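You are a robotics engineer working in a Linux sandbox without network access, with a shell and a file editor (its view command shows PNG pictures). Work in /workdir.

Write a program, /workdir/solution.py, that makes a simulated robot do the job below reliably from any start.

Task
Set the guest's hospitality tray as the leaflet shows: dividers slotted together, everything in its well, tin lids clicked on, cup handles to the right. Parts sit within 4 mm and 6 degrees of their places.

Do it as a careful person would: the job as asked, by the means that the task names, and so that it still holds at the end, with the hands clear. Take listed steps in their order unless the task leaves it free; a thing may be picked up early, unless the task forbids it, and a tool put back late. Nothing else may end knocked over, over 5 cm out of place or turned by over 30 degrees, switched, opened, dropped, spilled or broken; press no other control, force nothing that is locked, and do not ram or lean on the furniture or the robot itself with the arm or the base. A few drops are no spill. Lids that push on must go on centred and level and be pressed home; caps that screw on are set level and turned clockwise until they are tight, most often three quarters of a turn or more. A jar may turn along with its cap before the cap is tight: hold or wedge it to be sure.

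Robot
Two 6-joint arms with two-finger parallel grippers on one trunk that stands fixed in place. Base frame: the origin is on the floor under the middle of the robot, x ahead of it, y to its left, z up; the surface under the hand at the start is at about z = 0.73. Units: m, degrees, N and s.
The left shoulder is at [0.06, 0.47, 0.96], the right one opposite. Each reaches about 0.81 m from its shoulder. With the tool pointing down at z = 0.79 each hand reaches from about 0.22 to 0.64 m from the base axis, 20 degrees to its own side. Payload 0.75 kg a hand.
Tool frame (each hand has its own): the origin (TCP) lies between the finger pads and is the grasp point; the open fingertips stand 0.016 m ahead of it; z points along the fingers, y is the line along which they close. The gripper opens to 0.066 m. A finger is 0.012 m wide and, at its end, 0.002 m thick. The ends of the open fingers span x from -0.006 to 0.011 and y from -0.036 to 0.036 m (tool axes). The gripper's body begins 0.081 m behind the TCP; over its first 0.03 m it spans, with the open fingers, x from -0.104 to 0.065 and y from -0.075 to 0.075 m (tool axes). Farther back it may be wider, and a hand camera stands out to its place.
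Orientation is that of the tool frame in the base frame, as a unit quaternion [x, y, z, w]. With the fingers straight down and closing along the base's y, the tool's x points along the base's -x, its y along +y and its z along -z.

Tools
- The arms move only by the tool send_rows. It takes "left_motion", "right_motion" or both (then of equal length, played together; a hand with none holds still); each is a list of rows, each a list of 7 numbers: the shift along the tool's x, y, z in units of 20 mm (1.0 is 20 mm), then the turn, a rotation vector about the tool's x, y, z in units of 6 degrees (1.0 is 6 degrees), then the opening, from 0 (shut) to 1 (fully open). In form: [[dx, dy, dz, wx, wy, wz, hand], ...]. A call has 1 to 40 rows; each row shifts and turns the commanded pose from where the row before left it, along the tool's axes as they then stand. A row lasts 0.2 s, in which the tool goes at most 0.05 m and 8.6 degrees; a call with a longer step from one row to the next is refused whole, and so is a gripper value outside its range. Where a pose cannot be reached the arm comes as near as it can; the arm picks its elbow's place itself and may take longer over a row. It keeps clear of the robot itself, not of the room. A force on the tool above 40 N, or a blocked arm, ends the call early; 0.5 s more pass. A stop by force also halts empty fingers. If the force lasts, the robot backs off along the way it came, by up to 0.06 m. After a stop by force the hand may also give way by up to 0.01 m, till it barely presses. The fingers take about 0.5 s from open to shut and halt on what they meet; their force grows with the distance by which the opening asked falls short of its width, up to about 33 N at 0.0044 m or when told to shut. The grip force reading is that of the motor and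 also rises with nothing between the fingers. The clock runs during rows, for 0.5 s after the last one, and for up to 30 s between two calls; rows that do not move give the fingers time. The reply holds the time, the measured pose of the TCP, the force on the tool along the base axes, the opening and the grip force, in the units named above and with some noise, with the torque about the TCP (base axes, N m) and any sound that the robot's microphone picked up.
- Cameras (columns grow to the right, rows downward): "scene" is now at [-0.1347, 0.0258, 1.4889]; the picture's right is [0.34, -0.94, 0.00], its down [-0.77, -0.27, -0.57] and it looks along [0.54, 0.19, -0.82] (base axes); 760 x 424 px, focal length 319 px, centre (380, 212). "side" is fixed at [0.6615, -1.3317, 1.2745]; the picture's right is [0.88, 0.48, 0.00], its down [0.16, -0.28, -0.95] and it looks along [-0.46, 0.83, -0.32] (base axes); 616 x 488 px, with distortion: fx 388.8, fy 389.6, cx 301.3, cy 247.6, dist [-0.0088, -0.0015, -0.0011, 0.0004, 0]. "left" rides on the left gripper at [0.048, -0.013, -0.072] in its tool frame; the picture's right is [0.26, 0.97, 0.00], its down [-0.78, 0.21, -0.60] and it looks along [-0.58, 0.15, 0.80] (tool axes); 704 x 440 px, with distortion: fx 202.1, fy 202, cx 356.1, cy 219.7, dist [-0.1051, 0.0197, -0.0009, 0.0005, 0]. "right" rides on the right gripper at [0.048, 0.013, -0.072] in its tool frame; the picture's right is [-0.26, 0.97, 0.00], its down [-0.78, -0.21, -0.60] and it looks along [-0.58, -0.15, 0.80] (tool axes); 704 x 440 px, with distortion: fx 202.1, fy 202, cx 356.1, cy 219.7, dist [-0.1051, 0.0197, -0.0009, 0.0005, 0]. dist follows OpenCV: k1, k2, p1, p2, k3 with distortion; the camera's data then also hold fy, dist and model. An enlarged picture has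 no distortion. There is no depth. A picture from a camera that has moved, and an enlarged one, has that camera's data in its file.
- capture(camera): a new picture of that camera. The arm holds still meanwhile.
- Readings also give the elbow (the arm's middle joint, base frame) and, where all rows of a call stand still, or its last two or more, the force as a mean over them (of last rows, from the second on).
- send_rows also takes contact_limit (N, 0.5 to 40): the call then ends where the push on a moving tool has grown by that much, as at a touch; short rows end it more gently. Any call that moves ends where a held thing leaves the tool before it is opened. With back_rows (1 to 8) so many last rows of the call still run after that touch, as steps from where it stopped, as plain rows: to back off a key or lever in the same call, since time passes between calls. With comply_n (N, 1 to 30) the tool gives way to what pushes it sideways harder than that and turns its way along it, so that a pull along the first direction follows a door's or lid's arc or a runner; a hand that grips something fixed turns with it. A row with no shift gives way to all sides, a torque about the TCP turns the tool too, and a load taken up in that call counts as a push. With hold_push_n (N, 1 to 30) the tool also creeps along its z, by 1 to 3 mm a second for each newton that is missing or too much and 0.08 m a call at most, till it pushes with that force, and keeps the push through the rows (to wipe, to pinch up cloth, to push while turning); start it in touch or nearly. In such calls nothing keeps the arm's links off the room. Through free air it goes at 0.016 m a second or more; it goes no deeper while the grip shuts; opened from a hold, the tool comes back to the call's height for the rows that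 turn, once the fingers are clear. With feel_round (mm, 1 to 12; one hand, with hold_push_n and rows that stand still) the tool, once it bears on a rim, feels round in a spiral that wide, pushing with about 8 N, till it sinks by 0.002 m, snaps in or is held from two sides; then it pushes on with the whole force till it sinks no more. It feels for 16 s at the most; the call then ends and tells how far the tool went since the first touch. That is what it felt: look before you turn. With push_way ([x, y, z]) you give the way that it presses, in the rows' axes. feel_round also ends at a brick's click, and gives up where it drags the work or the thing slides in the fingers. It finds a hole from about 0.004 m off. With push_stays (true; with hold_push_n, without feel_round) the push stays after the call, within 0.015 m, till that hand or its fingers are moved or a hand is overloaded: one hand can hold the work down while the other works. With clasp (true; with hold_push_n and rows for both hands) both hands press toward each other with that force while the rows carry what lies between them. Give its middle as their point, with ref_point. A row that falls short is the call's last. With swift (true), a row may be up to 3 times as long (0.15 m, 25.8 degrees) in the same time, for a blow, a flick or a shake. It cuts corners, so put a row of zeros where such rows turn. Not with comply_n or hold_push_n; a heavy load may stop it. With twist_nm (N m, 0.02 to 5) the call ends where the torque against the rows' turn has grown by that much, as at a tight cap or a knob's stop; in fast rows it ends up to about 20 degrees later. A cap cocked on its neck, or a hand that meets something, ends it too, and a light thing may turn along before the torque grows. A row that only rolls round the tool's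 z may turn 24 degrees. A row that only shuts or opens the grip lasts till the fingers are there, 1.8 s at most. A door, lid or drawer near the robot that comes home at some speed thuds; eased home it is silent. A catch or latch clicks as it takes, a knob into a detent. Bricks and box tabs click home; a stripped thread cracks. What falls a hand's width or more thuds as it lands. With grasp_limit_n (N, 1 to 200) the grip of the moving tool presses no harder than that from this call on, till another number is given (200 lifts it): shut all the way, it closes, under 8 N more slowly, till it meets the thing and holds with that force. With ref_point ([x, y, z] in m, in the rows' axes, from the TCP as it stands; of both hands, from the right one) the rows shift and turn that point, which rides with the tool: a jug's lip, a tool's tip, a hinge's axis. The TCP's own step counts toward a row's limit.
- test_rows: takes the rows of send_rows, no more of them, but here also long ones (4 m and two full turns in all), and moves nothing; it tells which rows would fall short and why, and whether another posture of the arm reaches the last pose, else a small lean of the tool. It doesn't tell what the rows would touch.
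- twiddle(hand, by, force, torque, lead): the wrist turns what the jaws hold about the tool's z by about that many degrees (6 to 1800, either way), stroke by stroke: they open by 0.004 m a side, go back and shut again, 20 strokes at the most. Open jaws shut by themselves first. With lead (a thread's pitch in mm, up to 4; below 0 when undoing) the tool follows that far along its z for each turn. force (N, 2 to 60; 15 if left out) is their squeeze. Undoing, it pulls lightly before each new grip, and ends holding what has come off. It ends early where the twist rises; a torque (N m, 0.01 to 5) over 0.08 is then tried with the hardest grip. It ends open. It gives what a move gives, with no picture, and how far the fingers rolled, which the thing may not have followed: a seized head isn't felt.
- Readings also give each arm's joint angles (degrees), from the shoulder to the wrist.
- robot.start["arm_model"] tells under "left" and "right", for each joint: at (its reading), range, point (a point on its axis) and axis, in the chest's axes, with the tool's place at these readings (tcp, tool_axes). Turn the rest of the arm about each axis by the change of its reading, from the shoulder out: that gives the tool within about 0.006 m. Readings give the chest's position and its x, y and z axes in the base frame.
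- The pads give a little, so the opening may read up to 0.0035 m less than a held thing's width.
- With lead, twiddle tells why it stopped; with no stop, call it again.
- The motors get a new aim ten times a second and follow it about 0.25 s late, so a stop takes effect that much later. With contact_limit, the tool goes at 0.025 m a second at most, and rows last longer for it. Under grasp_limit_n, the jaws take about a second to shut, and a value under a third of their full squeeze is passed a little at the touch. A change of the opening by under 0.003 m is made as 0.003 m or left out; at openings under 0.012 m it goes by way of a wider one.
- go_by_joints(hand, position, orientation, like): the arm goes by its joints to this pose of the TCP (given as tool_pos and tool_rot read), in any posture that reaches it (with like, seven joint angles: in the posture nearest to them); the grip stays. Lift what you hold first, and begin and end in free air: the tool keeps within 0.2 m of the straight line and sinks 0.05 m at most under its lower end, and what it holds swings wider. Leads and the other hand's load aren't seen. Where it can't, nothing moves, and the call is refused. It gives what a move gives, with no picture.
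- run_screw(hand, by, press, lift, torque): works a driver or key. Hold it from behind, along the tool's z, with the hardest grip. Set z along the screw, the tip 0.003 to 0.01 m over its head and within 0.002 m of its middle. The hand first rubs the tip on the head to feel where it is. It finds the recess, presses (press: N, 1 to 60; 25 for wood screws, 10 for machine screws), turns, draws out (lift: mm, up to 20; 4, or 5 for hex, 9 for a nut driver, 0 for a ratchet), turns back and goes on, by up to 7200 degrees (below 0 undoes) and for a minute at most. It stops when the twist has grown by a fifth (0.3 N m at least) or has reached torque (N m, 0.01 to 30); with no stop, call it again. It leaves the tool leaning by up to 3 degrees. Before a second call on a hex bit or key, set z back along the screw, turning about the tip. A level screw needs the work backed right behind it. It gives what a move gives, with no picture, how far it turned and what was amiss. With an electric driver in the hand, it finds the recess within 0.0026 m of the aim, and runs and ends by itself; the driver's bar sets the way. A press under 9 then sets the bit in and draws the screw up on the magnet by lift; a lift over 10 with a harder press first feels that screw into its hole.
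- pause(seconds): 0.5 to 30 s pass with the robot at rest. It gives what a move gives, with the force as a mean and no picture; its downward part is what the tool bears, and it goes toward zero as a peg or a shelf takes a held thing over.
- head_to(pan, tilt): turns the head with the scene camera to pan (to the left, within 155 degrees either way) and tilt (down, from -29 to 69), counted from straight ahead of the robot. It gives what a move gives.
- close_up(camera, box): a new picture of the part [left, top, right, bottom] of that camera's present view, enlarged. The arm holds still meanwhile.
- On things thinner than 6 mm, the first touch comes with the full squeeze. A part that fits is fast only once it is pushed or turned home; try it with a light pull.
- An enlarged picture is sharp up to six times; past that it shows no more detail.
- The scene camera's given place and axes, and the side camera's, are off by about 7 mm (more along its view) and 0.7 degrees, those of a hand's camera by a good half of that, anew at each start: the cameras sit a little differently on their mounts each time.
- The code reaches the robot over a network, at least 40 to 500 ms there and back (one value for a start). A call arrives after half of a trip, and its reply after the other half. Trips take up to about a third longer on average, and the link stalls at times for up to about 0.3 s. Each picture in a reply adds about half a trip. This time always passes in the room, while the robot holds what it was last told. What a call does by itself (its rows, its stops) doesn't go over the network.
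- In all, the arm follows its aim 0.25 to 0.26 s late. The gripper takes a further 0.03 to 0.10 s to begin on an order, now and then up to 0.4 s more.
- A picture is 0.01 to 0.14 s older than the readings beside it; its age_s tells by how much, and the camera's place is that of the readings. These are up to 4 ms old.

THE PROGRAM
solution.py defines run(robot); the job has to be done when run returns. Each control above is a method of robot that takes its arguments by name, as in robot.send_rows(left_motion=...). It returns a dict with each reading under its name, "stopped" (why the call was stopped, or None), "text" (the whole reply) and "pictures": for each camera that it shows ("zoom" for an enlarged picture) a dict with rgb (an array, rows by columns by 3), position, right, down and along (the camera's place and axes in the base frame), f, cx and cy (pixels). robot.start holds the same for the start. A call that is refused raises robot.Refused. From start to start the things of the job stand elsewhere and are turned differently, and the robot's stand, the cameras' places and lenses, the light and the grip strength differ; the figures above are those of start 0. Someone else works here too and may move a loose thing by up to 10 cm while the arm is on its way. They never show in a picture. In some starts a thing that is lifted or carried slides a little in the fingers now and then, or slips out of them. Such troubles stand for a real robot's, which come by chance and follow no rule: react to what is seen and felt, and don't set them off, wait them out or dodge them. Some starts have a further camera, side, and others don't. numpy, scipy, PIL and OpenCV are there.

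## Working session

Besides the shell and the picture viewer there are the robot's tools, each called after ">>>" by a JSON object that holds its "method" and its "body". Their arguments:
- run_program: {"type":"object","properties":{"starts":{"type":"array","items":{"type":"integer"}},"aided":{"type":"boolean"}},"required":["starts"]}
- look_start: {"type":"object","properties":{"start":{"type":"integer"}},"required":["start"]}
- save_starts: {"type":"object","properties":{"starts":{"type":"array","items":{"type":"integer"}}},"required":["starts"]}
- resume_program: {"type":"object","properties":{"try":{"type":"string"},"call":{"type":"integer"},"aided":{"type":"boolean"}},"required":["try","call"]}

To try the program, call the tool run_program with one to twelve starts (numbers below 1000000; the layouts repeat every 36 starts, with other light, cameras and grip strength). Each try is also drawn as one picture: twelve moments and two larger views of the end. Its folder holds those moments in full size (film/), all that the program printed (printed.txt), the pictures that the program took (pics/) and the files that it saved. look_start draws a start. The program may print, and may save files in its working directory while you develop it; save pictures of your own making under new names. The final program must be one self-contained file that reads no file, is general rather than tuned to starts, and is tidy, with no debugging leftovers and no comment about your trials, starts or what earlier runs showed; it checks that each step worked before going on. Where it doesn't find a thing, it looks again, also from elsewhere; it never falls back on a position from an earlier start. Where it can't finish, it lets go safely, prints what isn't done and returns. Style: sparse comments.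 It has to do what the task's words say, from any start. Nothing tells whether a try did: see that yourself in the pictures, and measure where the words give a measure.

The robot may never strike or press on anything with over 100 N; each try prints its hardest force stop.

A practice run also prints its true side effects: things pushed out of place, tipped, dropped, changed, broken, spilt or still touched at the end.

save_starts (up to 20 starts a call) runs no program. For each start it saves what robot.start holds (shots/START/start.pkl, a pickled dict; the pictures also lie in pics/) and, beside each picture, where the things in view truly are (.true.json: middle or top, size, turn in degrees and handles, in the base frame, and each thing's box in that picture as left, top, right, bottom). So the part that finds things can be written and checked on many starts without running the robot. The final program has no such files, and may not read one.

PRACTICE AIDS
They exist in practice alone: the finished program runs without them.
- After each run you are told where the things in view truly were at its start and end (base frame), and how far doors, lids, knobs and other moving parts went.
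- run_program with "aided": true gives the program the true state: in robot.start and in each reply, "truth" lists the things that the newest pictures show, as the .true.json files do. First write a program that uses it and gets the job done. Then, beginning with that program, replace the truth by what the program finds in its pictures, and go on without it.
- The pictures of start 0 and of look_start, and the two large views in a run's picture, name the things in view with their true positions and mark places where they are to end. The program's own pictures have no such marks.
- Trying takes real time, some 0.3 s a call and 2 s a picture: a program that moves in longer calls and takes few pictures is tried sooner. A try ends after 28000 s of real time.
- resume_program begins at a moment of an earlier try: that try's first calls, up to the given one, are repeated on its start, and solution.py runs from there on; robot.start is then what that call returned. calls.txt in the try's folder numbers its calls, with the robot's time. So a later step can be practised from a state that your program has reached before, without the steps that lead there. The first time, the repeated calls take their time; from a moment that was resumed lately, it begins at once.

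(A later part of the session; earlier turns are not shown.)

```bash
cd /workdir && cat src/80_job.py
```

```text
def unlike(first, P, second, Q):
    """How much the colours of points P in one picture differ from those of points Q in another."""
    uv = [first.project(P), second.project(Q)]
    ok = first.clear(uv[0]) & second.clear(uv[1])
    a, b = (cv2.remap(cv2.GaussianBlur(view.rgb.astype(np.float32), (0, 0), 1), at[None, ok].astype(np.float32), None, cv2.INTER_LINEAR)
            for view, at in zip((first, second), uv))
    return float(np.abs(a - b).mean())


def next_try(misses, loose):
    """Where a well most likely is, given the spots where its part did not go in."""
    grid = np.array([(x, y) for x in np.arange(-3, 3.1, 0.2) for y in np.arange(-3, 3.1, 0.2)]) * MM

    def enters(spots):
        return 1 / (1 + np.exp((np.linalg.norm(grid[:, None] - spots, axis=-1) - loose) / (0.25 * MM)))

    chance = np.exp(-(grid ** 2).sum(1) / (2 * (0.7 * MM) ** 2)) * (1 - 0.8 * enters(np.array(misses))).prod(1)
    return grid[(chance @ enters(grid)).argmax()]


class Job:
    def __init__(self, robot):
        self.link = Link(robot)
        self.world = World(self.link)
        self.grasps = {kind: Grasps(kind) for kind in KINDS.values() if kind.name != "tray"}
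        self.parked, self.acquainted, self.upset, self.tries, self.home = set(), set(), True, 0, None
        self.failures, self.chance = [], np.random.default_rng(0)

    # Getting about

    def travel(self, arm, T, floor=0.0):
        load = apply(arm.hold, arm.held.shape.skin) if arm.held else None
        self.parked.discard(arm)
        arm.sweep(route(arm, T, self.world.obstacles(), load, floor))

    def approach(self, arm, T):
        """Takes the empty hand to T. Loose things may have been moved, so it passes over those near its way and looks first."""
        way = np.linspace(arm.pose[:2, 3], T[:2, 3], 20)
        tops = [t.T[2, 3] + t.shape.height for t in self.world.loose() if np.linalg.norm(way - t.T[:2, 3], axis=1).min() < 0.13 + t.shape.radius]
        floor = max(tops, default=0) + 0.03
        if floor > T[2, 3] + 0.005:
            self.travel(arm, arm.truly(arm.within_reach(raised(T, floor - T[2, 3])[None])[0]), floor)
            self.glance(arm)
        self.travel(arm, T)

    def park(self, arm):
        if arm not in self.parked:
            side = np.sign(arm.chain.base[1])
            self.travel(arm, pose(arm.chain.base + (0.2, 0.23 * side, 0.07), hand_down(0.5 * side)), TABLE + 0.25)
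            self.parked.add(arm)

    def ready(self, arm):
        """Gives the room to one arm. On its first turn it learns its errors by looking at the tray from several sides."""
        for other in self.link.arms:
            if other is not arm:
                self.park(other)
        if arm not in self.acquainted:
            tray = self.world.tray
            inward = unit((tray.T[:3, 3] - arm.chain.base) * (1, 1, 0))
            way = np.arctan2(inward[1], inward[0])
            for turn, back, height, lean in ((0, 0.2, 0.22, 0), (55, 0.14, 0.2, 15), (-55, 0.14, 0.13, 0)):
                yaw = way + turn * DEG
                T = pose(tray.T[:3, 3] - back * np.array([np.cos(yaw), np.sin(yaw), 0]) + UP * height, hand_down(yaw, lean * DEG))
                T = self.hover(arm, arm.truly(arm.within_reach(T[None])[0]), 0, 0.03)
                self.travel(arm, T)
                if self.world.observe(arm, tray, [arm.picture()], 0.55):
                    self.acquainted.add(arm)
            if arm not in self.acquainted:
                raise Trouble(f"the {arm.name} camera does not show the tray")
        return arm

    def hover(self, arm, T, least, margin=9 * MM):
        """The lowest pose above T at which the hand and its load keep well off everything."""
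        q = arm.within_reach(lifted([T] * 40, least + np.arange(40) * 5 * MM))
        load = apply(arm.hold, arm.held.shape.skin) if arm.held else None
        clear = self.world.obstacles().clearance(arm, q, max(arm.width, arm.opening * SPAN), load)
        return arm.truly(q[np.minimum(clear, margin).argmax()])

    def view(self, arm, point, yaws=np.arange(0, 360, 30) * DEG, distances=(0.125, 0.15, 0.19, 0.24, 0.3)):
        """Takes the hand to where its camera looks at a point, along one of these directions."""
        poses, costs = [], []
        for yaw, lean, far in ((a, b * DEG, c) for a in yaws for b in (0, 15, 30, 45) for c in distances):
            R = hand_down(yaw, lean)
            poses.append(pose(point - R @ apply(arm.mount, (0, 0, far)), R))
            costs.append(far * 30 + abs(lean - 15 * DEG) * 3)
        costs = np.array(costs) + rate(arm, np.array(poses), self.world.obstacles(), SPAN, 0, 8 * MM)
        if not np.isfinite(costs.min()):
            raise Stuck(f"the {arm.name} camera cannot get a view")
        arm.opening = 1.0
        self.approach(arm, poses[costs.argmin()])

    # Choosing

    @staticmethod
    def openings(kind):
        """How wide the fingers are before they take a thing and after they let it go."""
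        return min(SPAN, kind.grip_width + 0.013), np.clip(kind.grip_width + 0.006, 0.014 if kind.shape is SAUCER else 0, SPAN)

    def pick_costs(self, arm, thing, T):
        grasps = self.grasps[thing.kind]
        poses = T @ turns(thing.kind)[None] @ grasps.take[:, None]
        return grasps.cost[:, None] + rate(arm, poses, self.world.obstacles(thing), self.openings(thing.kind)[0], 0.03)

    def lay_costs(self, arm, saucer, hold, slot):
        poses = np.array([laying(hold, tilts, slot.hides)[[0, -4, -1]] for tilts in TILTS])
        poses = self.world.goal(slot) @ turns(saucer.kind)[:, None, None] @ poses
        return rate(arm, poses, self.world.obstacles(saucer), self.openings(saucer.kind)[1], 0.03).max(-1) + (((TILTS - 9 * DEG) / (18 * DEG, 6 * DEG)) ** 2).sum(1)

    def put_costs(self, arm, thing, keeps, slot):
        if thing.shape is SAUCER:
            kinds, index = np.unique(keeps, axis=0, return_inverse=True)
            return np.array([self.lay_costs(arm, thing, inv(keep), slot).ravel() for keep in kinds])[index.ravel()]
        poses = self.world.goal(slot) @ turns(thing.kind)[None] @ keeps[:, None]
        cost = rate(arm, poses, self.world.obstacles(thing), self.openings(thing.kind)[1], slot.depth + 0.012)
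        if slot.kind.shape is LID:
            cost += 10 * np.exp((arm.joints(poses)[..., 1] - arm.chain.high[1] + 5 * DEG).clip(max=0.2) / (1.5 * DEG))
        return cost

    def choose(self, thing, T, slot):
        """The best way to take a thing at T to a slot: cost, arm, and the grasp as taken and held."""
        grasps, best = self.grasps[thing.kind], (np.inf,)
        for arm in self.link.arms:
            picks = self.pick_costs(arm, thing, T)
            rows = np.flatnonzero(np.isfinite(picks).any(1))
            if len(rows):
                costs = picks[rows].min(1) + self.put_costs(arm, thing, grasps.keep[rows], slot).min(1)
                failed = sum(a is arm and any(norm((B - C)[:2, 3]) < 0.02 for C in (T, self.world.goal(slot))) for a, B in self.failures)
                costs += failed * self.chance.uniform(8, 14, len(rows))
                row = rows[costs.argmin()]
                turn = turns(thing.kind)[picks[row].argmin()]
                if costs.min() < best[0]:
                    best = costs.min(), arm, turn @ grasps.take[row], turn @ grasps.keep[row]
        return best

    def free_places(self, thing, rank, count):
        """The best places on the table for a thing; rank(places, their room) is lowest for these."""
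        world = self.world
        grid = np.array([(x, y, TABLE) for x in np.arange(0.28, 0.7, 0.03) for y in np.arange(-0.6, 0.61, 0.03)
                         if cv2.pointPolygonTest(world.ground, (x, y), True) > 0.01])
        obstacles = world.obstacles(thing)
        obstacles.boxes = obstacles.boxes[1:]
        room = obstacles.distance(grid + UP * 0.005) - thing.shape.radius
        grid, room = grid[room > 0.02], room[room > 0.02]
        return [Slot(thing.kind.name, *apply(inv(world.tray.T), p) / MM, 2) for p in grid[np.argsort(rank(grid, room))[:count]]]

    def stopovers(self, thing, slot):
        """Where a thing can be set down in order to be taken again in another way."""
        if isinstance(thing.shape, Divider):
            stop = copy.copy(slot)
            stop.seat = slot.seat @ flat(0, 0, 0, np.pi)
            return [stop] if thing.shape.slot_up else []
        world = self.world
        stops = [Slot(thing.kind.name, x, y, FLOOR, FOAM - FLOOR) for x, y, r in WELLS["saucer"] + WELLS["bottle"][1:] if r * MM > thing.shape.profile[0, 0] * MM]
        stops += self.free_places(thing, lambda P, room: np.max([np.linalg.norm(P - arm.chain.base, axis=1) for arm in self.link.arms], 0), 6)
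        return [stop for stop in stops if all(t is thing or t is world.tray or not overlap(Thing(thing.kind, world.goal(stop), None), t) for t in world.things)]

    def plan(self, thing, slot):
        """The best way for a thing: its cost, the thing, its next stop, the arm, and the grasp as taken and held."""
        cost, *how = self.choose(thing, thing.T, slot)
        best = cost, thing, slot, *how
        for stop in self.stopovers(thing, slot) if cost > 12 else []:
            first, *how = self.choose(thing, thing.T, stop)
            if first + 4 < best[0]:
                cost = first + 4 + self.choose(thing, self.world.goal(stop), slot)[0]
                if cost < best[0]:
                    best = cost, thing, stop, *how
        return best

    def make_room(self, thing, slot):
        """A plan that sets aside a loose thing which keeps the hands from this one."""
        world, ends = self.world, np.array([thing.middle, self.world.goal(slot)[:3, 3]])

        def apart(P):
            return np.linalg.norm((P[..., None, :] - ends)[..., :2], axis=-1).min(-1)

        def helps(other, T):
            place, other.T = other.T, T
            cost, other.T = self.plan(thing, slot)[0], place
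            return np.isfinite(cost)

        others = [t for t in world.loose() if t is not thing and t.kind.ring and t.shape is not SAUCER and apart(t.middle) < 0.25]
        for other in sorted(others, key=lambda t: apart(t.middle) - t.shape.height):
            if helps(other, raised(other.T, -1)):
                for stop in self.free_places(other, lambda P, room: 0.05 * np.linalg.norm(P - other.middle, axis=1) - room + (apart(P) < 0.16), 40):
                    cost, *how = self.choose(other, other.T, stop)
                    if cost < 12 and helps(other, world.goal(stop)):
                        return cost, other, stop, *how
        raise Trouble(f"the {slot.kind.name} is out of reach")

    # Looking

    def look(self, arm, thing, margin=8):
        """Measures a standing thing in a close-up of the hand's camera."""
        view = arm.enlarged(apply(thing.T, thing.shape.skin), margin)
        if not self.world.observe_widely(arm, thing, [view]):
            self.world.forget(thing)
            raise Trouble(f"the {thing.kind.name} is not where it was")
        view.T = arm.pose @ arm.mount
        return view

    def glance(self, arm):
        moved = self.tries < 5 and self.world.glance(arm)
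        if moved:
            raise Trouble(f"the {moved.kind.name} has been moved")

    def look_down(self, arm, slot):
        """Measures the held thing and the place where it is to go."""
        world, thing = self.world, arm.held
        thing.hidden = slot.hides and slot.hides + world.goal(slot)[2, 3] - (arm.pose @ arm.hold)[2, 3]
        views = [arm.picture(), arm.enlarged(apply(arm.pose @ arm.hold, thing.shape.skin), 20)]
        if not self.holding(arm) or not world.observe_hold(arm, views[::-1]) and thing.hidden <= 0:
            raise Trouble(f"the {thing.kind.name} is not to be seen in the fingers")
        if not world.observe_widely(arm, world.tray, views) and slot.on_tray:
            raise Trouble("the tray is not where it was")
        if isinstance(thing.shape, Divider):
            world.observe_from_head(arm)
        return slot.base is None or world.observe_widely(arm, slot.base.thing, views[::-1])

    def find_slot(self, arm, divider):
        """Looks at a divider from the side, to tell by its slot which way round it stands."""
        shape = divider.shape
        for _ in range(2):
            notch = apply(divider.T, (shape.slot * MM, 0, 0.02))
            self.view(arm, notch, yaw_of(divider.T) + np.array([90, -90, 70, -70, 110, -110]) * DEG)
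            views = [arm.picture(), arm.enlarged(notch[None], 70)]
            if self.world.observe_widely(arm, divider, views, 0.4):
                sight = self.world.sights(divider, views[1:], arm.pose @ arm.mount, divider.cov)
                cov = turned(spread(np.array([2.5, 0.5, 0.7]), 0.1), divider.T[:3, :3])
                if locate(shape.notch(), divider.T, cov, sight).good(0.35, 8):
                    return
            divider.T = divider.T @ flat(0, 0, 0, np.pi)
        raise Trouble(f"the slot of the {divider.kind.name} is not to be seen")

    def find_handle(self, arm, cup):
        """Looks at a cup from the side, to tell which way its handle points."""
        cup.cov = cup.cov + spread(0, np.array([0, 0, 8]))
        for sides in ((90, -90, 120, -120, 150, -150), (30, -30, 60, -60), (0, 180, 165, -165)):
            self.view(arm, cup.middle, yaw_of(cup.T) + np.array(sides) * DEG)
            view = self.look(arm, cup, 45)
            trial = copy.copy(cup)
            if face_handle(trial, *masked(view, view.T, cup.shape, cup.T, in_front(self.world.things, cup, view.T[:3, 3]), 0.025)) > 0.28:
                cup.T = trial.T
                return self.look(arm, cup)
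        raise Trouble("the cup's handle is not to be seen")

    def search(self, kind):
        """Looks over the table with the hands' cameras for a thing that the head does not see."""
        world, patch_of_table = self.world, corners((-0.13, -0.13, 0), (0.13, 0.13, 0.05))
        for arm in self.link.arms:
            self.ready(arm)
            for x, y in ((0.35, 0.11), (0.35, 0.31), (0.35, 0.51), (0.6, 0.51), (0.7, 0.31), (0.55, 0.31), (0.55, 0.11)):
                point = np.array([x, np.copysign(y, arm.chain.base[1]), TABLE])
                with contextlib.suppress(Stuck):
                    self.view(arm, point, distances=(0.3, 0.36))
                    world.find(arm.enlarged(point + patch_of_table), point[:2] + [[-0.17], [0.17]])
                if world.spare(kind):
                    return
        raise Trouble(f"no {kind.name} is to be seen")

    # Handling

    def holding(self, arm):
        return arm.held and -0.006 < arm.width - arm.held.kind.grip_width < 0.005 and arm.width > 0.0004

    def pick(self, arm, thing, take, keep):
        kind = thing.kind
        self.ready(arm)
        arm.opening = self.openings(kind)[0] / SPAN
        tips = apply(take, [(x * MM, y * arm.opening * SPAN / 2, 0.0167) for x in (-2, 8) for y in (-1, 1)])[:, 2].min()
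        back, depth = (-(thing.T @ take)[:3, 2], 0.011) if kind.shape is SAUCER else (UP, thing.shape.height - tips)
        before = pose(back * (depth + 0.004))
        self.approach(arm, self.hover(arm, before @ thing.T @ take, 0.014))
        self.look(arm, thing, 25)
        self.glance(arm)
        arm.straight(before @ thing.T @ take, 0.02)
        self.look(arm, thing)
        self.lower(arm, thing.T @ take, pose(PAD), (0.8, 0.5, 0.7, 1.2, 2, 1.2), 0.007, back)
        arm.relax()
        arm.grip(0, kind.grip_force)
        about_pads = carry(inv(keep)[:3, 3] - PAD)
        arm.held, arm.hold, thing.seat, thing.hidden, self.home = thing, inv(keep), None, 0.0, (thing.T, arm.pose)
        arm.hold_cov = about_pads @ spread(np.array([1.0, 0.5, 1.0]), np.array([1, 1.5, 1])) @ about_pads.T * (6 if kind.shape is SAUCER else 1)
        thing.shape = kind.shape
        arm.play.fade(0.5)
        if self.holding(arm):
            droop = -apply(take @ inv(keep), kind.shape.skin)[:, 2].min()
            arm.straight(raised(arm.pose, 0.024 + droop), 0.013)
        if not self.holding(arm):
            raise Trouble(f"the fingers did not get the {kind.name}")
        if not self.world.observe_hold(arm, [arm.enlarged(apply(arm.pose @ arm.hold, kind.shape.skin), 20)]):
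            raise Trouble(f"the {kind.name} is not to be seen in the fingers")

    def lower(self, arm, T, point, allowed, stride, back=UP):
        """Comes down to T through free air, step by step."""
        height = (arm.pose - T)[:3, 3] @ back
        for left in np.linspace(height, 0, int(max(height, 0) / stride) + 2)[1:]:
            arm.step(arm.q + arm.correction(pose(back * left) @ T, point, allowed)[0])
        arm.settle(T, point, allowed, 4)

    def sink(self, arm, T, allowed):
        """Lets the held thing down to T, or until it bears on something."""
        stalled = 0
        while stalled < 3:
            left = arm.pose[2, 3] - T[2, 3]
            if left < -0.0015 or left < 0.0008 and stalled:
                break
            if stalled == 2:
                arm.push(5)
            else:
                arm.step(arm.q + arm.correction(raised(T, left - 0.003), arm.hold, allowed)[0], free=False)
            stalled = stalled + 1 if arm.pose[2, 3] - T[2, 3] > left - 0.0012 else 0

    def press(self, arm, slot):
        """Presses the held lid home, and pulls it lightly to see that its tin comes along."""
        tin, low = slot.base.thing, arm.pose
        flank = np.vstack([ring(24.07, z, 0.5)[0] for z in np.arange(10, 50, 0.5)])
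        for force in (9, 14, 19):
            arm.push(force)
            arm.relax()
            before = arm.enlarged(apply(tin.T, tin.shape.skin))
            arm.straight(raised(low, 0.004), free=False)
            after = arm.enlarged(apply(tin.T, tin.shape.skin))
            eye = apply(inv(tin.T), before.T[:3, 3]) / MM
            P = apply(tin.T, flank[(flank[:, :2] * (eye - flank)[:, :2]).sum(1) > 0] * MM)
            left_behind, taken_along = (unlike(before, P, after, Q) for Q in (P, apply(after.T @ inv(before.T), P)))
            self.sink(arm, low, (1, 1, 0.8, 1, 1, 2))
            if taken_along < 1.15 * left_behind:
                slot.needs_press = False
                return arm.relax()
        raise Trouble(f"the {slot.kind.name} does not click")

    def put(self, arm, slot):
        world, thing, kind = self.world, arm.held, slot.kind
        self.ready(arm)
        if kind.shape is SAUCER:
            return self.lay(arm, slot)
        costs = self.put_costs(arm, thing, inv(arm.hold)[None], slot)[0]
        if not np.isfinite(costs.min()):
            raise Stuck(f"the {kind.name} cannot be put down as it is held")
        turn, shift, misses = turns(kind)[costs.argmin()], np.zeros(3), []

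        def aim(height):
            return pose(shift + UP * height) @ world.goal(slot) @ turn @ inv(arm.hold)

        self.travel(arm, self.hover(arm, aim(0), slot.depth + 0.014))
        self.look_down(arm, slot)
        loose = kind.loose / MM if slot.on_tray else 5
        allowed = (0.6, 0.25, 0.8, 1, 0.3, 0.08) if isinstance(thing.shape, Divider) else (0.3 * loose, 0.3 * loose, 0.8, 1, 1, 2)
        for attempt in range(8):
            arm.straight(aim(slot.depth + 0.007), 0.02, attempt == 0)
            self.lower(arm, aim(slot.depth + 0.004), arm.hold, np.multiply(allowed, 2), 0.004)
            self.look_down(arm, slot)
            self.lower(arm, aim(slot.depth + 0.0012), arm.hold, allowed, 0.004)
            self.sink(arm, aim(0), allowed)
            arm.relax()
            with arm.strained():
                self.look_down(arm, slot)
                miss = gap(thing.T, world.goal(slot) @ turn)
            if miss[2] < (0.004 if kind.shape is LID else max(0.0025, kind.round * slot.hides - 0.0015)):
                if kind.shape is LID and slot.base:
                    self.press(arm, slot)
                self.let_go(arm, slot.hides)
                return self.inspect(arm, thing, slot)
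            misses.append(miss[:2])
            shift[:2] = next_try(misses, kind.loose)
        raise Stuck(f"the {kind.name} does not go in")

    def lay(self, arm, slot):
        """Lays the held saucer into its well."""
        world, saucer = self.world, arm.held

        def hold():
            x, y, _ = apply(inv(arm.hold), PAD)
            return arm.hold @ flat(0, 0, 0, np.arctan2(-y, -x))

        costs = self.lay_costs(arm, saucer, hold(), slot)
        if not np.isfinite(costs.min()):
            raise Stuck("the saucer cannot be put down as it is held")
        turn, tilt = np.unravel_index(costs.argmin(), costs.shape)

        def path():
            return world.goal(slot) @ turns(saucer.kind)[turn] @ laying(hold(), TILTS[tilt], slot.hides)

        self.travel(arm, self.hover(arm, path()[0], 0.03))
        self.look_down(arm, slot)
        arm.straight(raised(path()[0], 0.028), 0.02)
        self.look_down(arm, slot)
        self.lower(arm, raised(path()[0], 0.0005), arm.hold, (0.5, 0.5, 0.7, 1.5, 1.5, 2), 0.007)
        poses = path()[1:]
        self.let_go(arm, slot.hides)
        for T in poses:
            arm.step(arm.q + arm.correction(T, pose(PAD), (0.6, 0.6, 0.6, 2, 2, 2))[0], free=False)
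        saucer.T, saucer.cov = world.goal(slot), spread(np.array([2, 2, 2]), np.array([3, 3, 1]))
        self.inspect(arm, saucer, slot)

    def shove(self, arm, saucer, slot):
        """Slides a saucer that rides on the edge of its well, with the shut fingers in its recess."""
        world = self.world
        miss = (world.goal(slot) - saucer.T)[:3, 3] * (1, 1, 0)
        ahead, tip = unit(miss), pose((0.003, 0, 0.0166))
        poses = np.array([pose(apply(saucer.T, (0, 0, 0.0088) + saucer.T[:3, :3].T @ ahead * 0.012), hand_down(yaw, lean)) @ inv(tip)
                          for yaw in np.arange(0, 360, 15) * DEG for lean in (0, 15 * DEG)])
        costs = rate(arm, poses, world.obstacles(saucer), 0, 0.03) + 3 * np.abs(poses[:, :3, 0] @ ahead) + 10 * (1 + poses[:, 2, 2])
        if not np.isfinite(costs.min()):
            raise Trouble("the saucer is out of reach")
        start = inv(saucer.T) @ poses[costs.argmin()]
        arm.opening = 0.0
        self.travel(arm, self.hover(arm, saucer.T @ start, 0.02))
        self.look(arm, saucer)
        self.lower(arm, saucer.T @ start, tip, (0.8, 0.8, 0.4, 2, 2, 3), 0.007)
        start, way = arm.pose, 0.0075 + norm(miss)
        for far in np.linspace(0, way, int(way / 0.003) + 2)[1:]:
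            arm.step(arm.q + arm.correction(pose(ahead * far) @ start, tip, (0.6, 0.6, 0.4, 2, 2, 3))[0], free=False)
        arm.straight(pose(ahead * (way - 0.004)) @ start, free=False)
        saucer.T, saucer.cov = world.goal(slot), spread(np.array([2, 2, 2]), np.array([3, 3, 1]))
        self.inspect(arm, saucer, slot)

    def let_go(self, arm, hidden):
        thing = arm.held
        thing.T = arm.pose @ arm.hold
        arm.grip(self.openings(thing.kind)[1])
        arm.held, thing.cov, thing.hidden = None, spread(np.array([0.8, 0.8, 1]), np.array([1, 1, 0.5])), hidden
        arm.play.fade(0.5)

    def put_back(self, arm):
        """Sets the held thing down where it was taken."""
        thing, (place, taken) = arm.held, self.home
        poses = np.array([place @ inv(arm.hold), taken])
        costs = rate(arm, poses, self.world.obstacles(), self.openings(thing.kind)[1], 0.02)
        T = poses[int(not np.isfinite(costs[0]))]
        self.travel(arm, self.hover(arm, T, 0.025))
        self.lower(arm, raised(T, 0.01), arm.hold, (0.6, 0.4, 0.8, 1, 1, 1), 0.007)
        self.set_down(arm, T)

    def set_down(self, arm, T):
        self.sink(arm, raised(T, -0.002), (0.6, 0.4, 0.8, 1, 1, 1))
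        arm.relax()
        self.let_go(arm, 0.0)
        arm.straight(raised(arm.pose, 0.03), 0.016)

    def inspect(self, arm, thing, slot):
        """Lifts the empty hand off a thing and sees whether that sits in its slot."""
        world = self.world
        thing.seat = inv(world.tray.T) @ thing.T if slot.on_tray else None
        world.tray.cov = world.tray.cov + spread(np.array([0.4, 0.4, 0]), np.array([0, 0, 0.1]))
        arm.straight(raised(arm.pose, 0.03), 0.016)
        self.judge(arm, thing, slot)

    def judge(self, arm, thing, slot):
        world = self.world
        world.observe_widely(arm, world.tray, [arm.picture()])
        self.look(arm, thing)
        if thing.shape is CUP and slot.on_tray:
            self.find_handle(arm, thing)
        if slot.holds(inv(world.tray.T) @ thing.T):
            slot.thing = thing

    # The whole job

    def nearer_arm(self, point):
        return min(self.link.arms, key=lambda arm: norm(point - arm.chain.base) + 0.1 * (arm in self.parked))

    def fill(self, slot):
        """Takes a thing to its slot, or to a stopover on its way there."""
        world, things = self.world, self.world.spare(slot.kind)
        for arm in self.link.arms:
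            if arm.held:
                return self.noting(arm, world.goal(slot), self.put, slot) if arm.held in things else self.put_back(arm)
        if not things:
            slot.tries += 2
            return self.search(slot.kind)
        for thing in things:
            arm = self.nearer_arm(thing.middle)
            if thing.seat is not None and slot.holds(thing.seat) and not slot.needs_press:
                self.view(self.ready(arm), thing.middle)
                return self.judge(arm, thing, slot)
            if thing.shape is SAUCER and norm((thing.T - world.goal(slot))[:2, 3]) < 0.02:
                return self.shove(self.ready(arm), thing, slot)
        things = [t for t in things if t.seat is not None and norm((t.seat - slot.seat)[:2, 3]) < 0.03] or things
        thing = min(things, key=lambda t: self.choose(t, t.T, slot)[0] if things[1:] else 0)
        if thing.seat is None and isinstance(thing.shape, Divider):
            self.find_slot(self.ready(self.nearer_arm(apply(thing.T, (thing.shape.slot * MM, 0, 0)))), thing)
        if thing.seat is None and thing.shape is CUP:
            self.find_handle(self.ready(self.nearer_arm(thing.middle)), thing)
        way = self.plan(thing, slot)
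        _, thing, target, arm, take, keep = way if np.isfinite(way[0]) else self.make_room(thing, slot)
        self.noting(arm, thing.T, self.pick, thing, take, keep)
        self.noting(arm, world.goal(target), self.put, target)

    def noting(self, arm, place, step, *arguments):
        """Does a step and, if it gets stuck, keeps in mind to try another way."""
        try:
            step(arm, *arguments)
        except Stuck:
            self.failures.append((arm, place))
            raise

    def recover(self, unload):
        """Gets the hands clear and looks at everything anew."""
        for arm in self.link.arms:
            if arm.held and not self.holding(arm):
                self.world.forget(arm.held)
                arm.held = None
            if arm not in self.parked:
                if not arm.held:
                    arm.grip(arm.width + 0.006)
                arm.straight(raised(arm.pose, 0.04), 0.02, False)
            if arm.held and unload:
                self.put_back(arm)
            self.park(arm)
        if self.world.head is None:
            self.link.call("head_to", pan=0, tilt=52)
        self.world.survey()
        self.upset = None

    def attempted(self, step, *arguments):
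        try:
            step(*arguments)
            return True
        except (Trouble, self.link.robot.Refused, ValueError, cv2.error) as trouble:
            print(f"Looking again: {trouble}.")
            self.upset = trouble
            return False

    def work(self):
        """Sets the tray, always working on the first open slot, and tells what could not be done."""
        slots, checked = self.world.slots, False
        while True:
            unload = checked or isinstance(self.upset, Stuck) or self.tries % 3 == 0
            if self.upset and not any(self.attempted(self.recover, unload) for _ in range(4)):
                break
            todo = [slot for slot in slots if slot.thing is None and slot.tries < 9 and (slot.base is None or slot.base.thing)]
            if todo:
                todo[0].tries = self.tries = todo[0].tries + 1
                self.attempted(self.fill, todo[0])
            elif checked:
                break
            else:
                self.upset = True
            checked = not todo
        for arm in self.link.arms:
            if arm.held:
                self.attempted(self.set_down, arm, pose((*arm.pose[:2, 3], TABLE), arm.pose[:3, :3]))
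        return [slot.kind.name for slot in slots if slot.thing is None]


def run(robot):
    undone = Job(robot).work()
    print("Not done: " + ", ".join(undone) if undone else "The tray is set.")
```

```bash
cd /workdir && cat src/10_geom.py src/20_view.py
```

```text
import contextlib
import copy

import cv2
import numpy as np
from scipy.linalg import block_diag
from scipy.spatial.transform import Rotation

MM = 0.001
DEG = np.pi / 180
UP = np.array([0.0, 0.0, 1.0])
TABLE = 0.73
MIDDLE = np.array([0.45, 0.0, TABLE])
SPAN = 0.066


def pose(p=(0, 0, 0), R=None):
    T = np.eye(4)
    T[:3, 3] = p
    if R is not None:
        T[:3, :3] = R
    return T


def rot(v):
    return cv2.Rodrigues(np.asarray(v, float))[0]


def rotvec(R):
    return Rotation.from_matrix(R).as_rotvec()


def flat(x, y, z, yaw=0.0):
    return pose((x, y, z), rot((0, 0, yaw)))


def inv(T):
    return pose(-T[:3, :3].T @ T[:3, 3], T[:3, :3].T)


def apply(T, P):
    return np.asarray(P, float) @ T[:3, :3].T + T[:3, 3]


def nudge(T, d):
    """T shifted by d[:3] and turned about its own origin by d[3:], both in the outer frame's axes."""
    return pose(T[:3, 3] + d[:3], rot(d[3:]) @ T[:3, :3])


def gap(A, B):
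    """The nudge that takes B to A."""
    return np.r_[A[:3, 3] - B[:3, 3], rotvec(A[:3, :3] @ B[:3, :3].T)]


def raised(T, dz):
    return pose(T[:3, 3] + UP * dz, T[:3, :3])


def yaw_of(T):
    return np.arctan2(T[1, 0], T[0, 0])


def tilt_of(T):
    return np.arccos(np.clip(abs(T[2, 2]), 0, 1))


def wrap(a, period=2 * np.pi):
    return (a + period / 2) % period - period / 2


def unit(v):
    v = np.asarray(v, float)
    return v / np.maximum(np.linalg.norm(v, axis=-1, keepdims=True), 1e-12)


def norm(v):
    return float(np.linalg.norm(v))


def skew(v):
    return np.array([[0, -v[2], v[1]], [v[2], 0, -v[0]], [-v[1], v[0], 0.0]])


def square(M):
    u, _, v = np.linalg.svd(M)
    return u @ v


def spread(shift, turn):
    """Covariance of a nudge from its deviations in mm and degrees (one number or three each)."""
    return np.diag(np.r_[np.ones(3) * shift * MM, np.ones(3) * turn * DEG] ** 2 + 1e-14)


def carry(lever):
    """Takes a nudge about one point to the same motion about a point that lies `lever` from it."""
    A = np.eye(6)
    A[:3, 3:] = -skew(lever)
    return A


class View:
    """A picture with its camera model and its edge images."""

    def __init__(self, pic):
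        self.rgb = np.ascontiguousarray(pic["rgb"])
        self.h, self.w = self.rgb.shape[:2]
        self.f = np.array([pic["f"], pic.get("fy", pic["f"])], float)
        self.c = np.array([pic["cx"], pic["cy"]], float) - 0.5
        self.dist = np.array(pic["dist"], float) if pic.get("dist") is not None else None
        self.told = pose(pic["position"], square(np.array([pic["right"], pic["down"], pic["along"]], float).T))
        self.T = self.told
        self.blind = np.zeros((self.h, self.w), np.uint8)
        self.grad = None
        self.maps = {}

    def pixels(self, P):
        """Points in the camera's frame to pixels."""
        z = np.maximum(P[..., 2:], 1e-3)
        xy = P[..., :2] / z
        if self.dist is not None:
            k1, k2, p1, p2, k3 = self.dist
            xy = xy * np.minimum(1, 3.2 / np.maximum(np.linalg.norm(xy, axis=-1, keepdims=True), 1e-9))
            x, y = xy[..., 0], xy[..., 1]
            r = x * x + y * y
            g = 1 + r * (k1 + r * (k2 + r * k3))
            xy = np.stack([x * g + 2 * p1 * x * y + p2 * (r + 2 * x * x), y * g + p1 * (r + 2 * y * y) + 2 * p2 * x * y], -1)
        return xy * self.f + self.c

    def project(self, P):
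        return self.pixels(apply(inv(self.T), P))

    def rays(self, uv):
        """Pixels to directions in the camera's frame."""
        want = (np.asarray(uv, float) - self.c) / self.f
        d = np.concatenate([want, np.ones(want.shape[:-1] + (1,))], -1)
        if self.dist is not None:
            for _ in range(25):
                d[..., :2] += 0.9 * (want - (self.pixels(d) - self.c) / self.f)
        return d

    def on_plane(self, uv, z):
        d = self.rays(uv) @ self.T[:3, :3].T
        return self.T[:3, 3] + d * ((z - self.T[2, 3]) / np.minimum(d[..., 2:], -1e-6))

    def inside(self, uv, margin=2):
        return (uv[..., 0] >= margin) & (uv[..., 0] < self.w - 1 - margin) & (uv[..., 1] >= margin) & (uv[..., 1] < self.h - 1 - margin)

    def clear(self, uv, mask=None, margin=3):
        """Which pixels are in the picture and not hidden."""
        ok = self.inside(uv, margin)
        u, v = np.where(ok[..., None], np.rint(uv), 0).astype(int).reshape(-1, 2).T
        return ok & ((self.blind if mask is None else mask)[v, u] == 0).reshape(ok.shape)

    def box(self, uv, margin, most=4.0):
        """The part of the picture to enlarge in order to see these pixels."""
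        lo, hi = (np.clip(v, 0, (self.w, self.h)) for v in (uv.min(0) - margin, uv.max(0) + margin))
        size = np.array([self.w, self.h])
        half = size / 2 * np.clip(((hi - lo) / size).max(), 1 / most, 1)
        middle = np.clip((lo + hi) / 2, half, size - half)
        return [int(v) for v in (*(middle - half), *(middle + half))]

    def part(self, P, margin):
        """The part of the picture around points given in the camera's frame."""
        uv = self.pixels(P)
        lo = np.clip(uv.min(0) - margin, 0, (self.w - 24, self.h - 24)).astype(int)
        hi = np.clip(uv.max(0) + margin, lo + 24, (self.w, self.h)).astype(int)
        part = copy.copy(self)
        part.rgb, part.blind = (np.ascontiguousarray(a[lo[1]:hi[1], lo[0]:hi[0]]) for a in (self.rgb, self.blind))
        part.c, (part.w, part.h), part.grad, part.maps = self.c - lo, hi - lo, None, {}
        return part

    def cover(self, mask, P, grow=0):
        """Paints the hull of points (camera frame) into a mask."""
        P = P[P[:, 2] > 0.004]
        if len(P) < 3:
            return
        hull = cv2.convexHull(np.clip(self.pixels(P), -4000, 4000).astype(np.int32))
        cv2.fillConvexPoly(mask, hull, 1)
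        if grow > 0:
            cv2.polylines(mask, [hull], True, 1, 2 * int(grow) + 1)

    def gradients(self):
        if self.grad is None:
            x = np.sqrt(self.rgb.astype(np.float32) + 6) * 16
            mix = np.array([[0.33, 0.4, 0.27], [0.9, -0.9, 0], [0.4, 0.4, -0.8]], np.float32)
            x = cv2.GaussianBlur(cv2.transform(x, mix), (0, 0), 0.8)
            self.grad = [cv2.Scharr(x, cv2.CV_32F, 1, 0, scale=1 / 32), cv2.Scharr(x, cv2.CV_32F, 0, 1, scale=1 / 32)]
            self.noise = max(0.35, float(np.median(np.linalg.norm(self.grad[0][::3, ::3], axis=-1))))
        return self.grad

    def edge_maps(self, blur):
        """How much of an edge there is near each pixel, for eight directions."""
        if 0 not in self.maps:
            gx, gy = self.gradients()
            xx, xy, yy = (cv2.GaussianBlur((a * b).sum(-1), (0, 0), 0.8) for a, b in ((gx, gx), (gx, gy), (gy, gy)))
            maps = []
            for a in np.arange(8) * np.pi / 8:
                c, s = np.float32(np.cos(a)), np.float32(np.sin(a))
                along = np.sqrt(np.maximum(c * c * xx + 2 * c * s * xy + s * s * yy, 0))
                across = np.sqrt(np.maximum(s * s * xx - 2 * c * s * xy + c * c * yy, 0))
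                e = np.maximum(along - 1.7 * across - 0.5 * self.noise, 0)
                maps.append(e / (e + 2.0 * self.noise + 1.0))
            self.maps[0] = maps
        if blur not in self.maps:
            k = np.ones((2 * int(blur * 0.6) + 1,) * 2, np.uint8)
            self.maps[blur] = np.array([cv2.GaussianBlur(cv2.dilate(m, k), (0, 0), blur * 0.7) for m in self.maps[0]])
        return self.maps[blur]

    def edges(self, uv, n, reach):
        """Offset along n from each pixel to the edge that best matches it, and that edge's weight."""
        gx, gy = self.gradients()
        s = np.arange(-reach - 0.5, reach + 0.6, 0.5)
        t = np.stack([-n[:, 1], n[:, 0]], -1)
        nx, ny = n[:, 0, None, None], n[:, 1, None, None]
        ax = ay = 0
        for k in (-1.3, 0, 1.3):
            at = (uv[:, None] + k * t[:, None] + s[None, :, None] * n[:, None]).astype(np.float32)
            ax = ax + cv2.remap(gx, at, None, cv2.INTER_CUBIC, borderMode=cv2.BORDER_REPLICATE) / 3
            ay = ay + cv2.remap(gy, at, None, cv2.INTER_CUBIC, borderMode=cv2.BORDER_REPLICATE) / 3
        e = np.linalg.norm(ax * nx + ay * ny, axis=-1)
        across = np.linalg.norm(ay * nx - ax * ny, axis=-1)[:, 1:-1]
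        lo, mid, hi = e[:, :-2], e[:, 1:-1], e[:, 2:]
        peak = (mid >= lo) & (mid > hi) & (mid > 1.5 * self.noise) & (across < 0.55 * mid + 0.3 * self.noise)
        strength = mid / (mid + 3 * self.noise + 2)
        score = peak * strength ** 2 * np.exp(-(s[1:-1] / (0.8 * reach)) ** 2)
        i, j = np.arange(len(uv)), score.argmax(1)
        curve = np.minimum(lo[i, j] - 2 * mid[i, j] + hi[i, j], -1e-6)
        offset = s[j + 1] + np.clip(0.25 * (lo[i, j] - hi[i, j]) / curve, -0.3, 0.3)
        return offset, (score[i, j] > 0) * strength[i, j]


class Fit:
    """Where a shape is, in a frame of the caller's choice, with its covariance and how well it matched."""

    def __init__(self, T, cov, hits):
        self.T, self.cov, self.shown, self.count = T, cov, len(hits), int(np.sum(hits))
        self.match = self.count / max(self.shown, 1)

    def good(self, match=0.55, count=25):
        return self.match >= match and self.count >= count


def sample(shape, T, view, C, mask, step):
    """The visible edge points of a shape at T for a camera at C: pixels, normals, and their change with a nudge."""
    to_cam = inv(C) @ T
    P, t = shape.outline(inv(to_cam)[:3, 3], step)
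    Pc = apply(to_cam, P)
    uv = view.pixels(Pc)
    ok = view.clear(uv, mask) & (Pc[:, 2] > 0.01)
    P, t, Pc, uv = P[ok], t[ok] @ to_cam[:3, :3].T, Pc[ok], uv[ok]
    D = np.stack([view.pixels(Pc + 1e-5 * C[k, :3]) - uv for k in range(3)], -1) / 1e-5
    d = unit(view.pixels(Pc + 1e-5 * t) - uv)
    J = np.concatenate([D, np.cross((P @ T[:3, :3].T)[:, None], D)], -1)
    return uv, np.stack([-d[:, 1], d[:, 0]], -1), J


def step_for(shape, T, view, C, pixels):
    return max(0.4 * MM, pixels * max(norm(T[:3, 3] - C[:3, 3]), 0.07) / view.f[0], shape.size / 150)


def search(shape, T, cov, view, C, mask, keep=3):
    """Coarse search for the poses within cov that lie on most edges."""
    rng = np.random.default_rng(1)
    uv, n, J = sample(shape, T, view, C, mask, step_for(shape, T, view, C, 4))
    if len(uv) < 10:
        return [T]
    pick = rng.permutation(len(uv))[:220]
    uv, n, J = uv[pick], n[pick], J[pick]
    way = np.rint(np.arctan2(n[:, 1], n[:, 0]) / (np.pi / 8)).astype(int) % 8
    L = np.linalg.cholesky(cov)
    B = (J @ L).reshape(-1, 6)
    size, axes = np.linalg.eigh(B.T @ B / len(uv))
    size = np.sqrt(np.maximum(size, 1e-9))
    L, B = L @ axes, (B @ axes).astype(np.float32)

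    def score(x, blur):
        p = uv.astype(np.float32) + (x.astype(np.float32) @ B.T).reshape(len(x), -1, 2) + 0.5
        u, v = np.clip(p[..., 0], 0, view.w - 1).astype(np.int32), np.clip(p[..., 1], 0, view.h - 1).astype(np.int32)
        return view.edge_maps(blur)[way, v, u].mean(1) - 0.006 * (x * x).sum(1)

    x = rng.normal(size=(3000, 6)) * np.where(size > 0.4 * size.max(), 1.4, 0.7)
    seeds = None
    for blur in [b for b in (8, 4, 2) if b < size.max() * 0.7] + [1]:
        for _ in range(2):
            order = np.argsort(-score(x, blur))
            seeds = x[order[:1]]
            for i in order[1:400]:
                if len(seeds) < 12 and np.linalg.norm((seeds - x[i]) * size, axis=1).min() > 1.5 * blur:
                    seeds = np.vstack([seeds, x[i]])
            x = np.repeat(seeds, 1500 // len(seeds), 0)
            x = np.vstack([seeds, x + rng.normal(size=x.shape) * np.minimum(0.6 * blur / size, 0.6) * rng.random((len(x), 1))])
    far = [s for i, s in enumerate(seeds) if all(norm((s - o) * size) > 3 for o in seeds[:i])]
    return [nudge(T, L @ s) for s in far[:keep]]


def refine(shape, T, prior, cov, sights, reaches=(5, 3, 2, 2)):
    """Pulls a shape's edges onto those of one or more pictures; sights are (view, camera pose, mask)."""
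    P = np.linalg.inv(cov)
    for reach in reaches:
        A, r, w = [], [], []
        for view, C, mask in sights:
            uv, n, J = sample(shape, T, view, C, mask, step_for(shape, T, view, C, 3))
            if len(uv):
                offset, weight = view.edges(uv, n, reach)
                A.append(np.einsum("ni,nij->nj", n, J))
                r.append(offset)
                w.append(weight)
        if not A:
            return Fit(prior, cov, [])
        A, r, w = np.vstack(A), np.concatenate(r), np.concatenate(w)
        # Neighbouring edge points share their errors, so many of them count for less than their number.
        worth = 1 / (0.25 * (2 + len(r) / 40))
        d, off = np.zeros(6), gap(T, prior)
        for scale in (0.6, 0.4, 0.3, 0.25, 0.25):
            k = w / (1 + ((r - A @ d) / (scale * reach)) ** 2) ** 2 * worth
            info = A.T @ (A * k[:, None])
            d = np.linalg.solve(info + P, A.T @ (k * r) - P @ off)
        T = nudge(T, d)
    return Fit(T, np.linalg.inv(info + P), (w > 0) & (np.abs(r - A @ d) < 1.0))


def locate(shape, prior, cov, sights, keep=3):
    """Search in the first picture, then refine in all."""
    P = np.linalg.inv(cov)
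    fits = [refine(shape, T, prior, cov, sights) for T in search(shape, prior, cov, *sights[0], keep=keep)]
    return max(fits, key=lambda f: f.match - 0.003 * gap(f.T, prior) @ P @ gap(f.T, prior))
```

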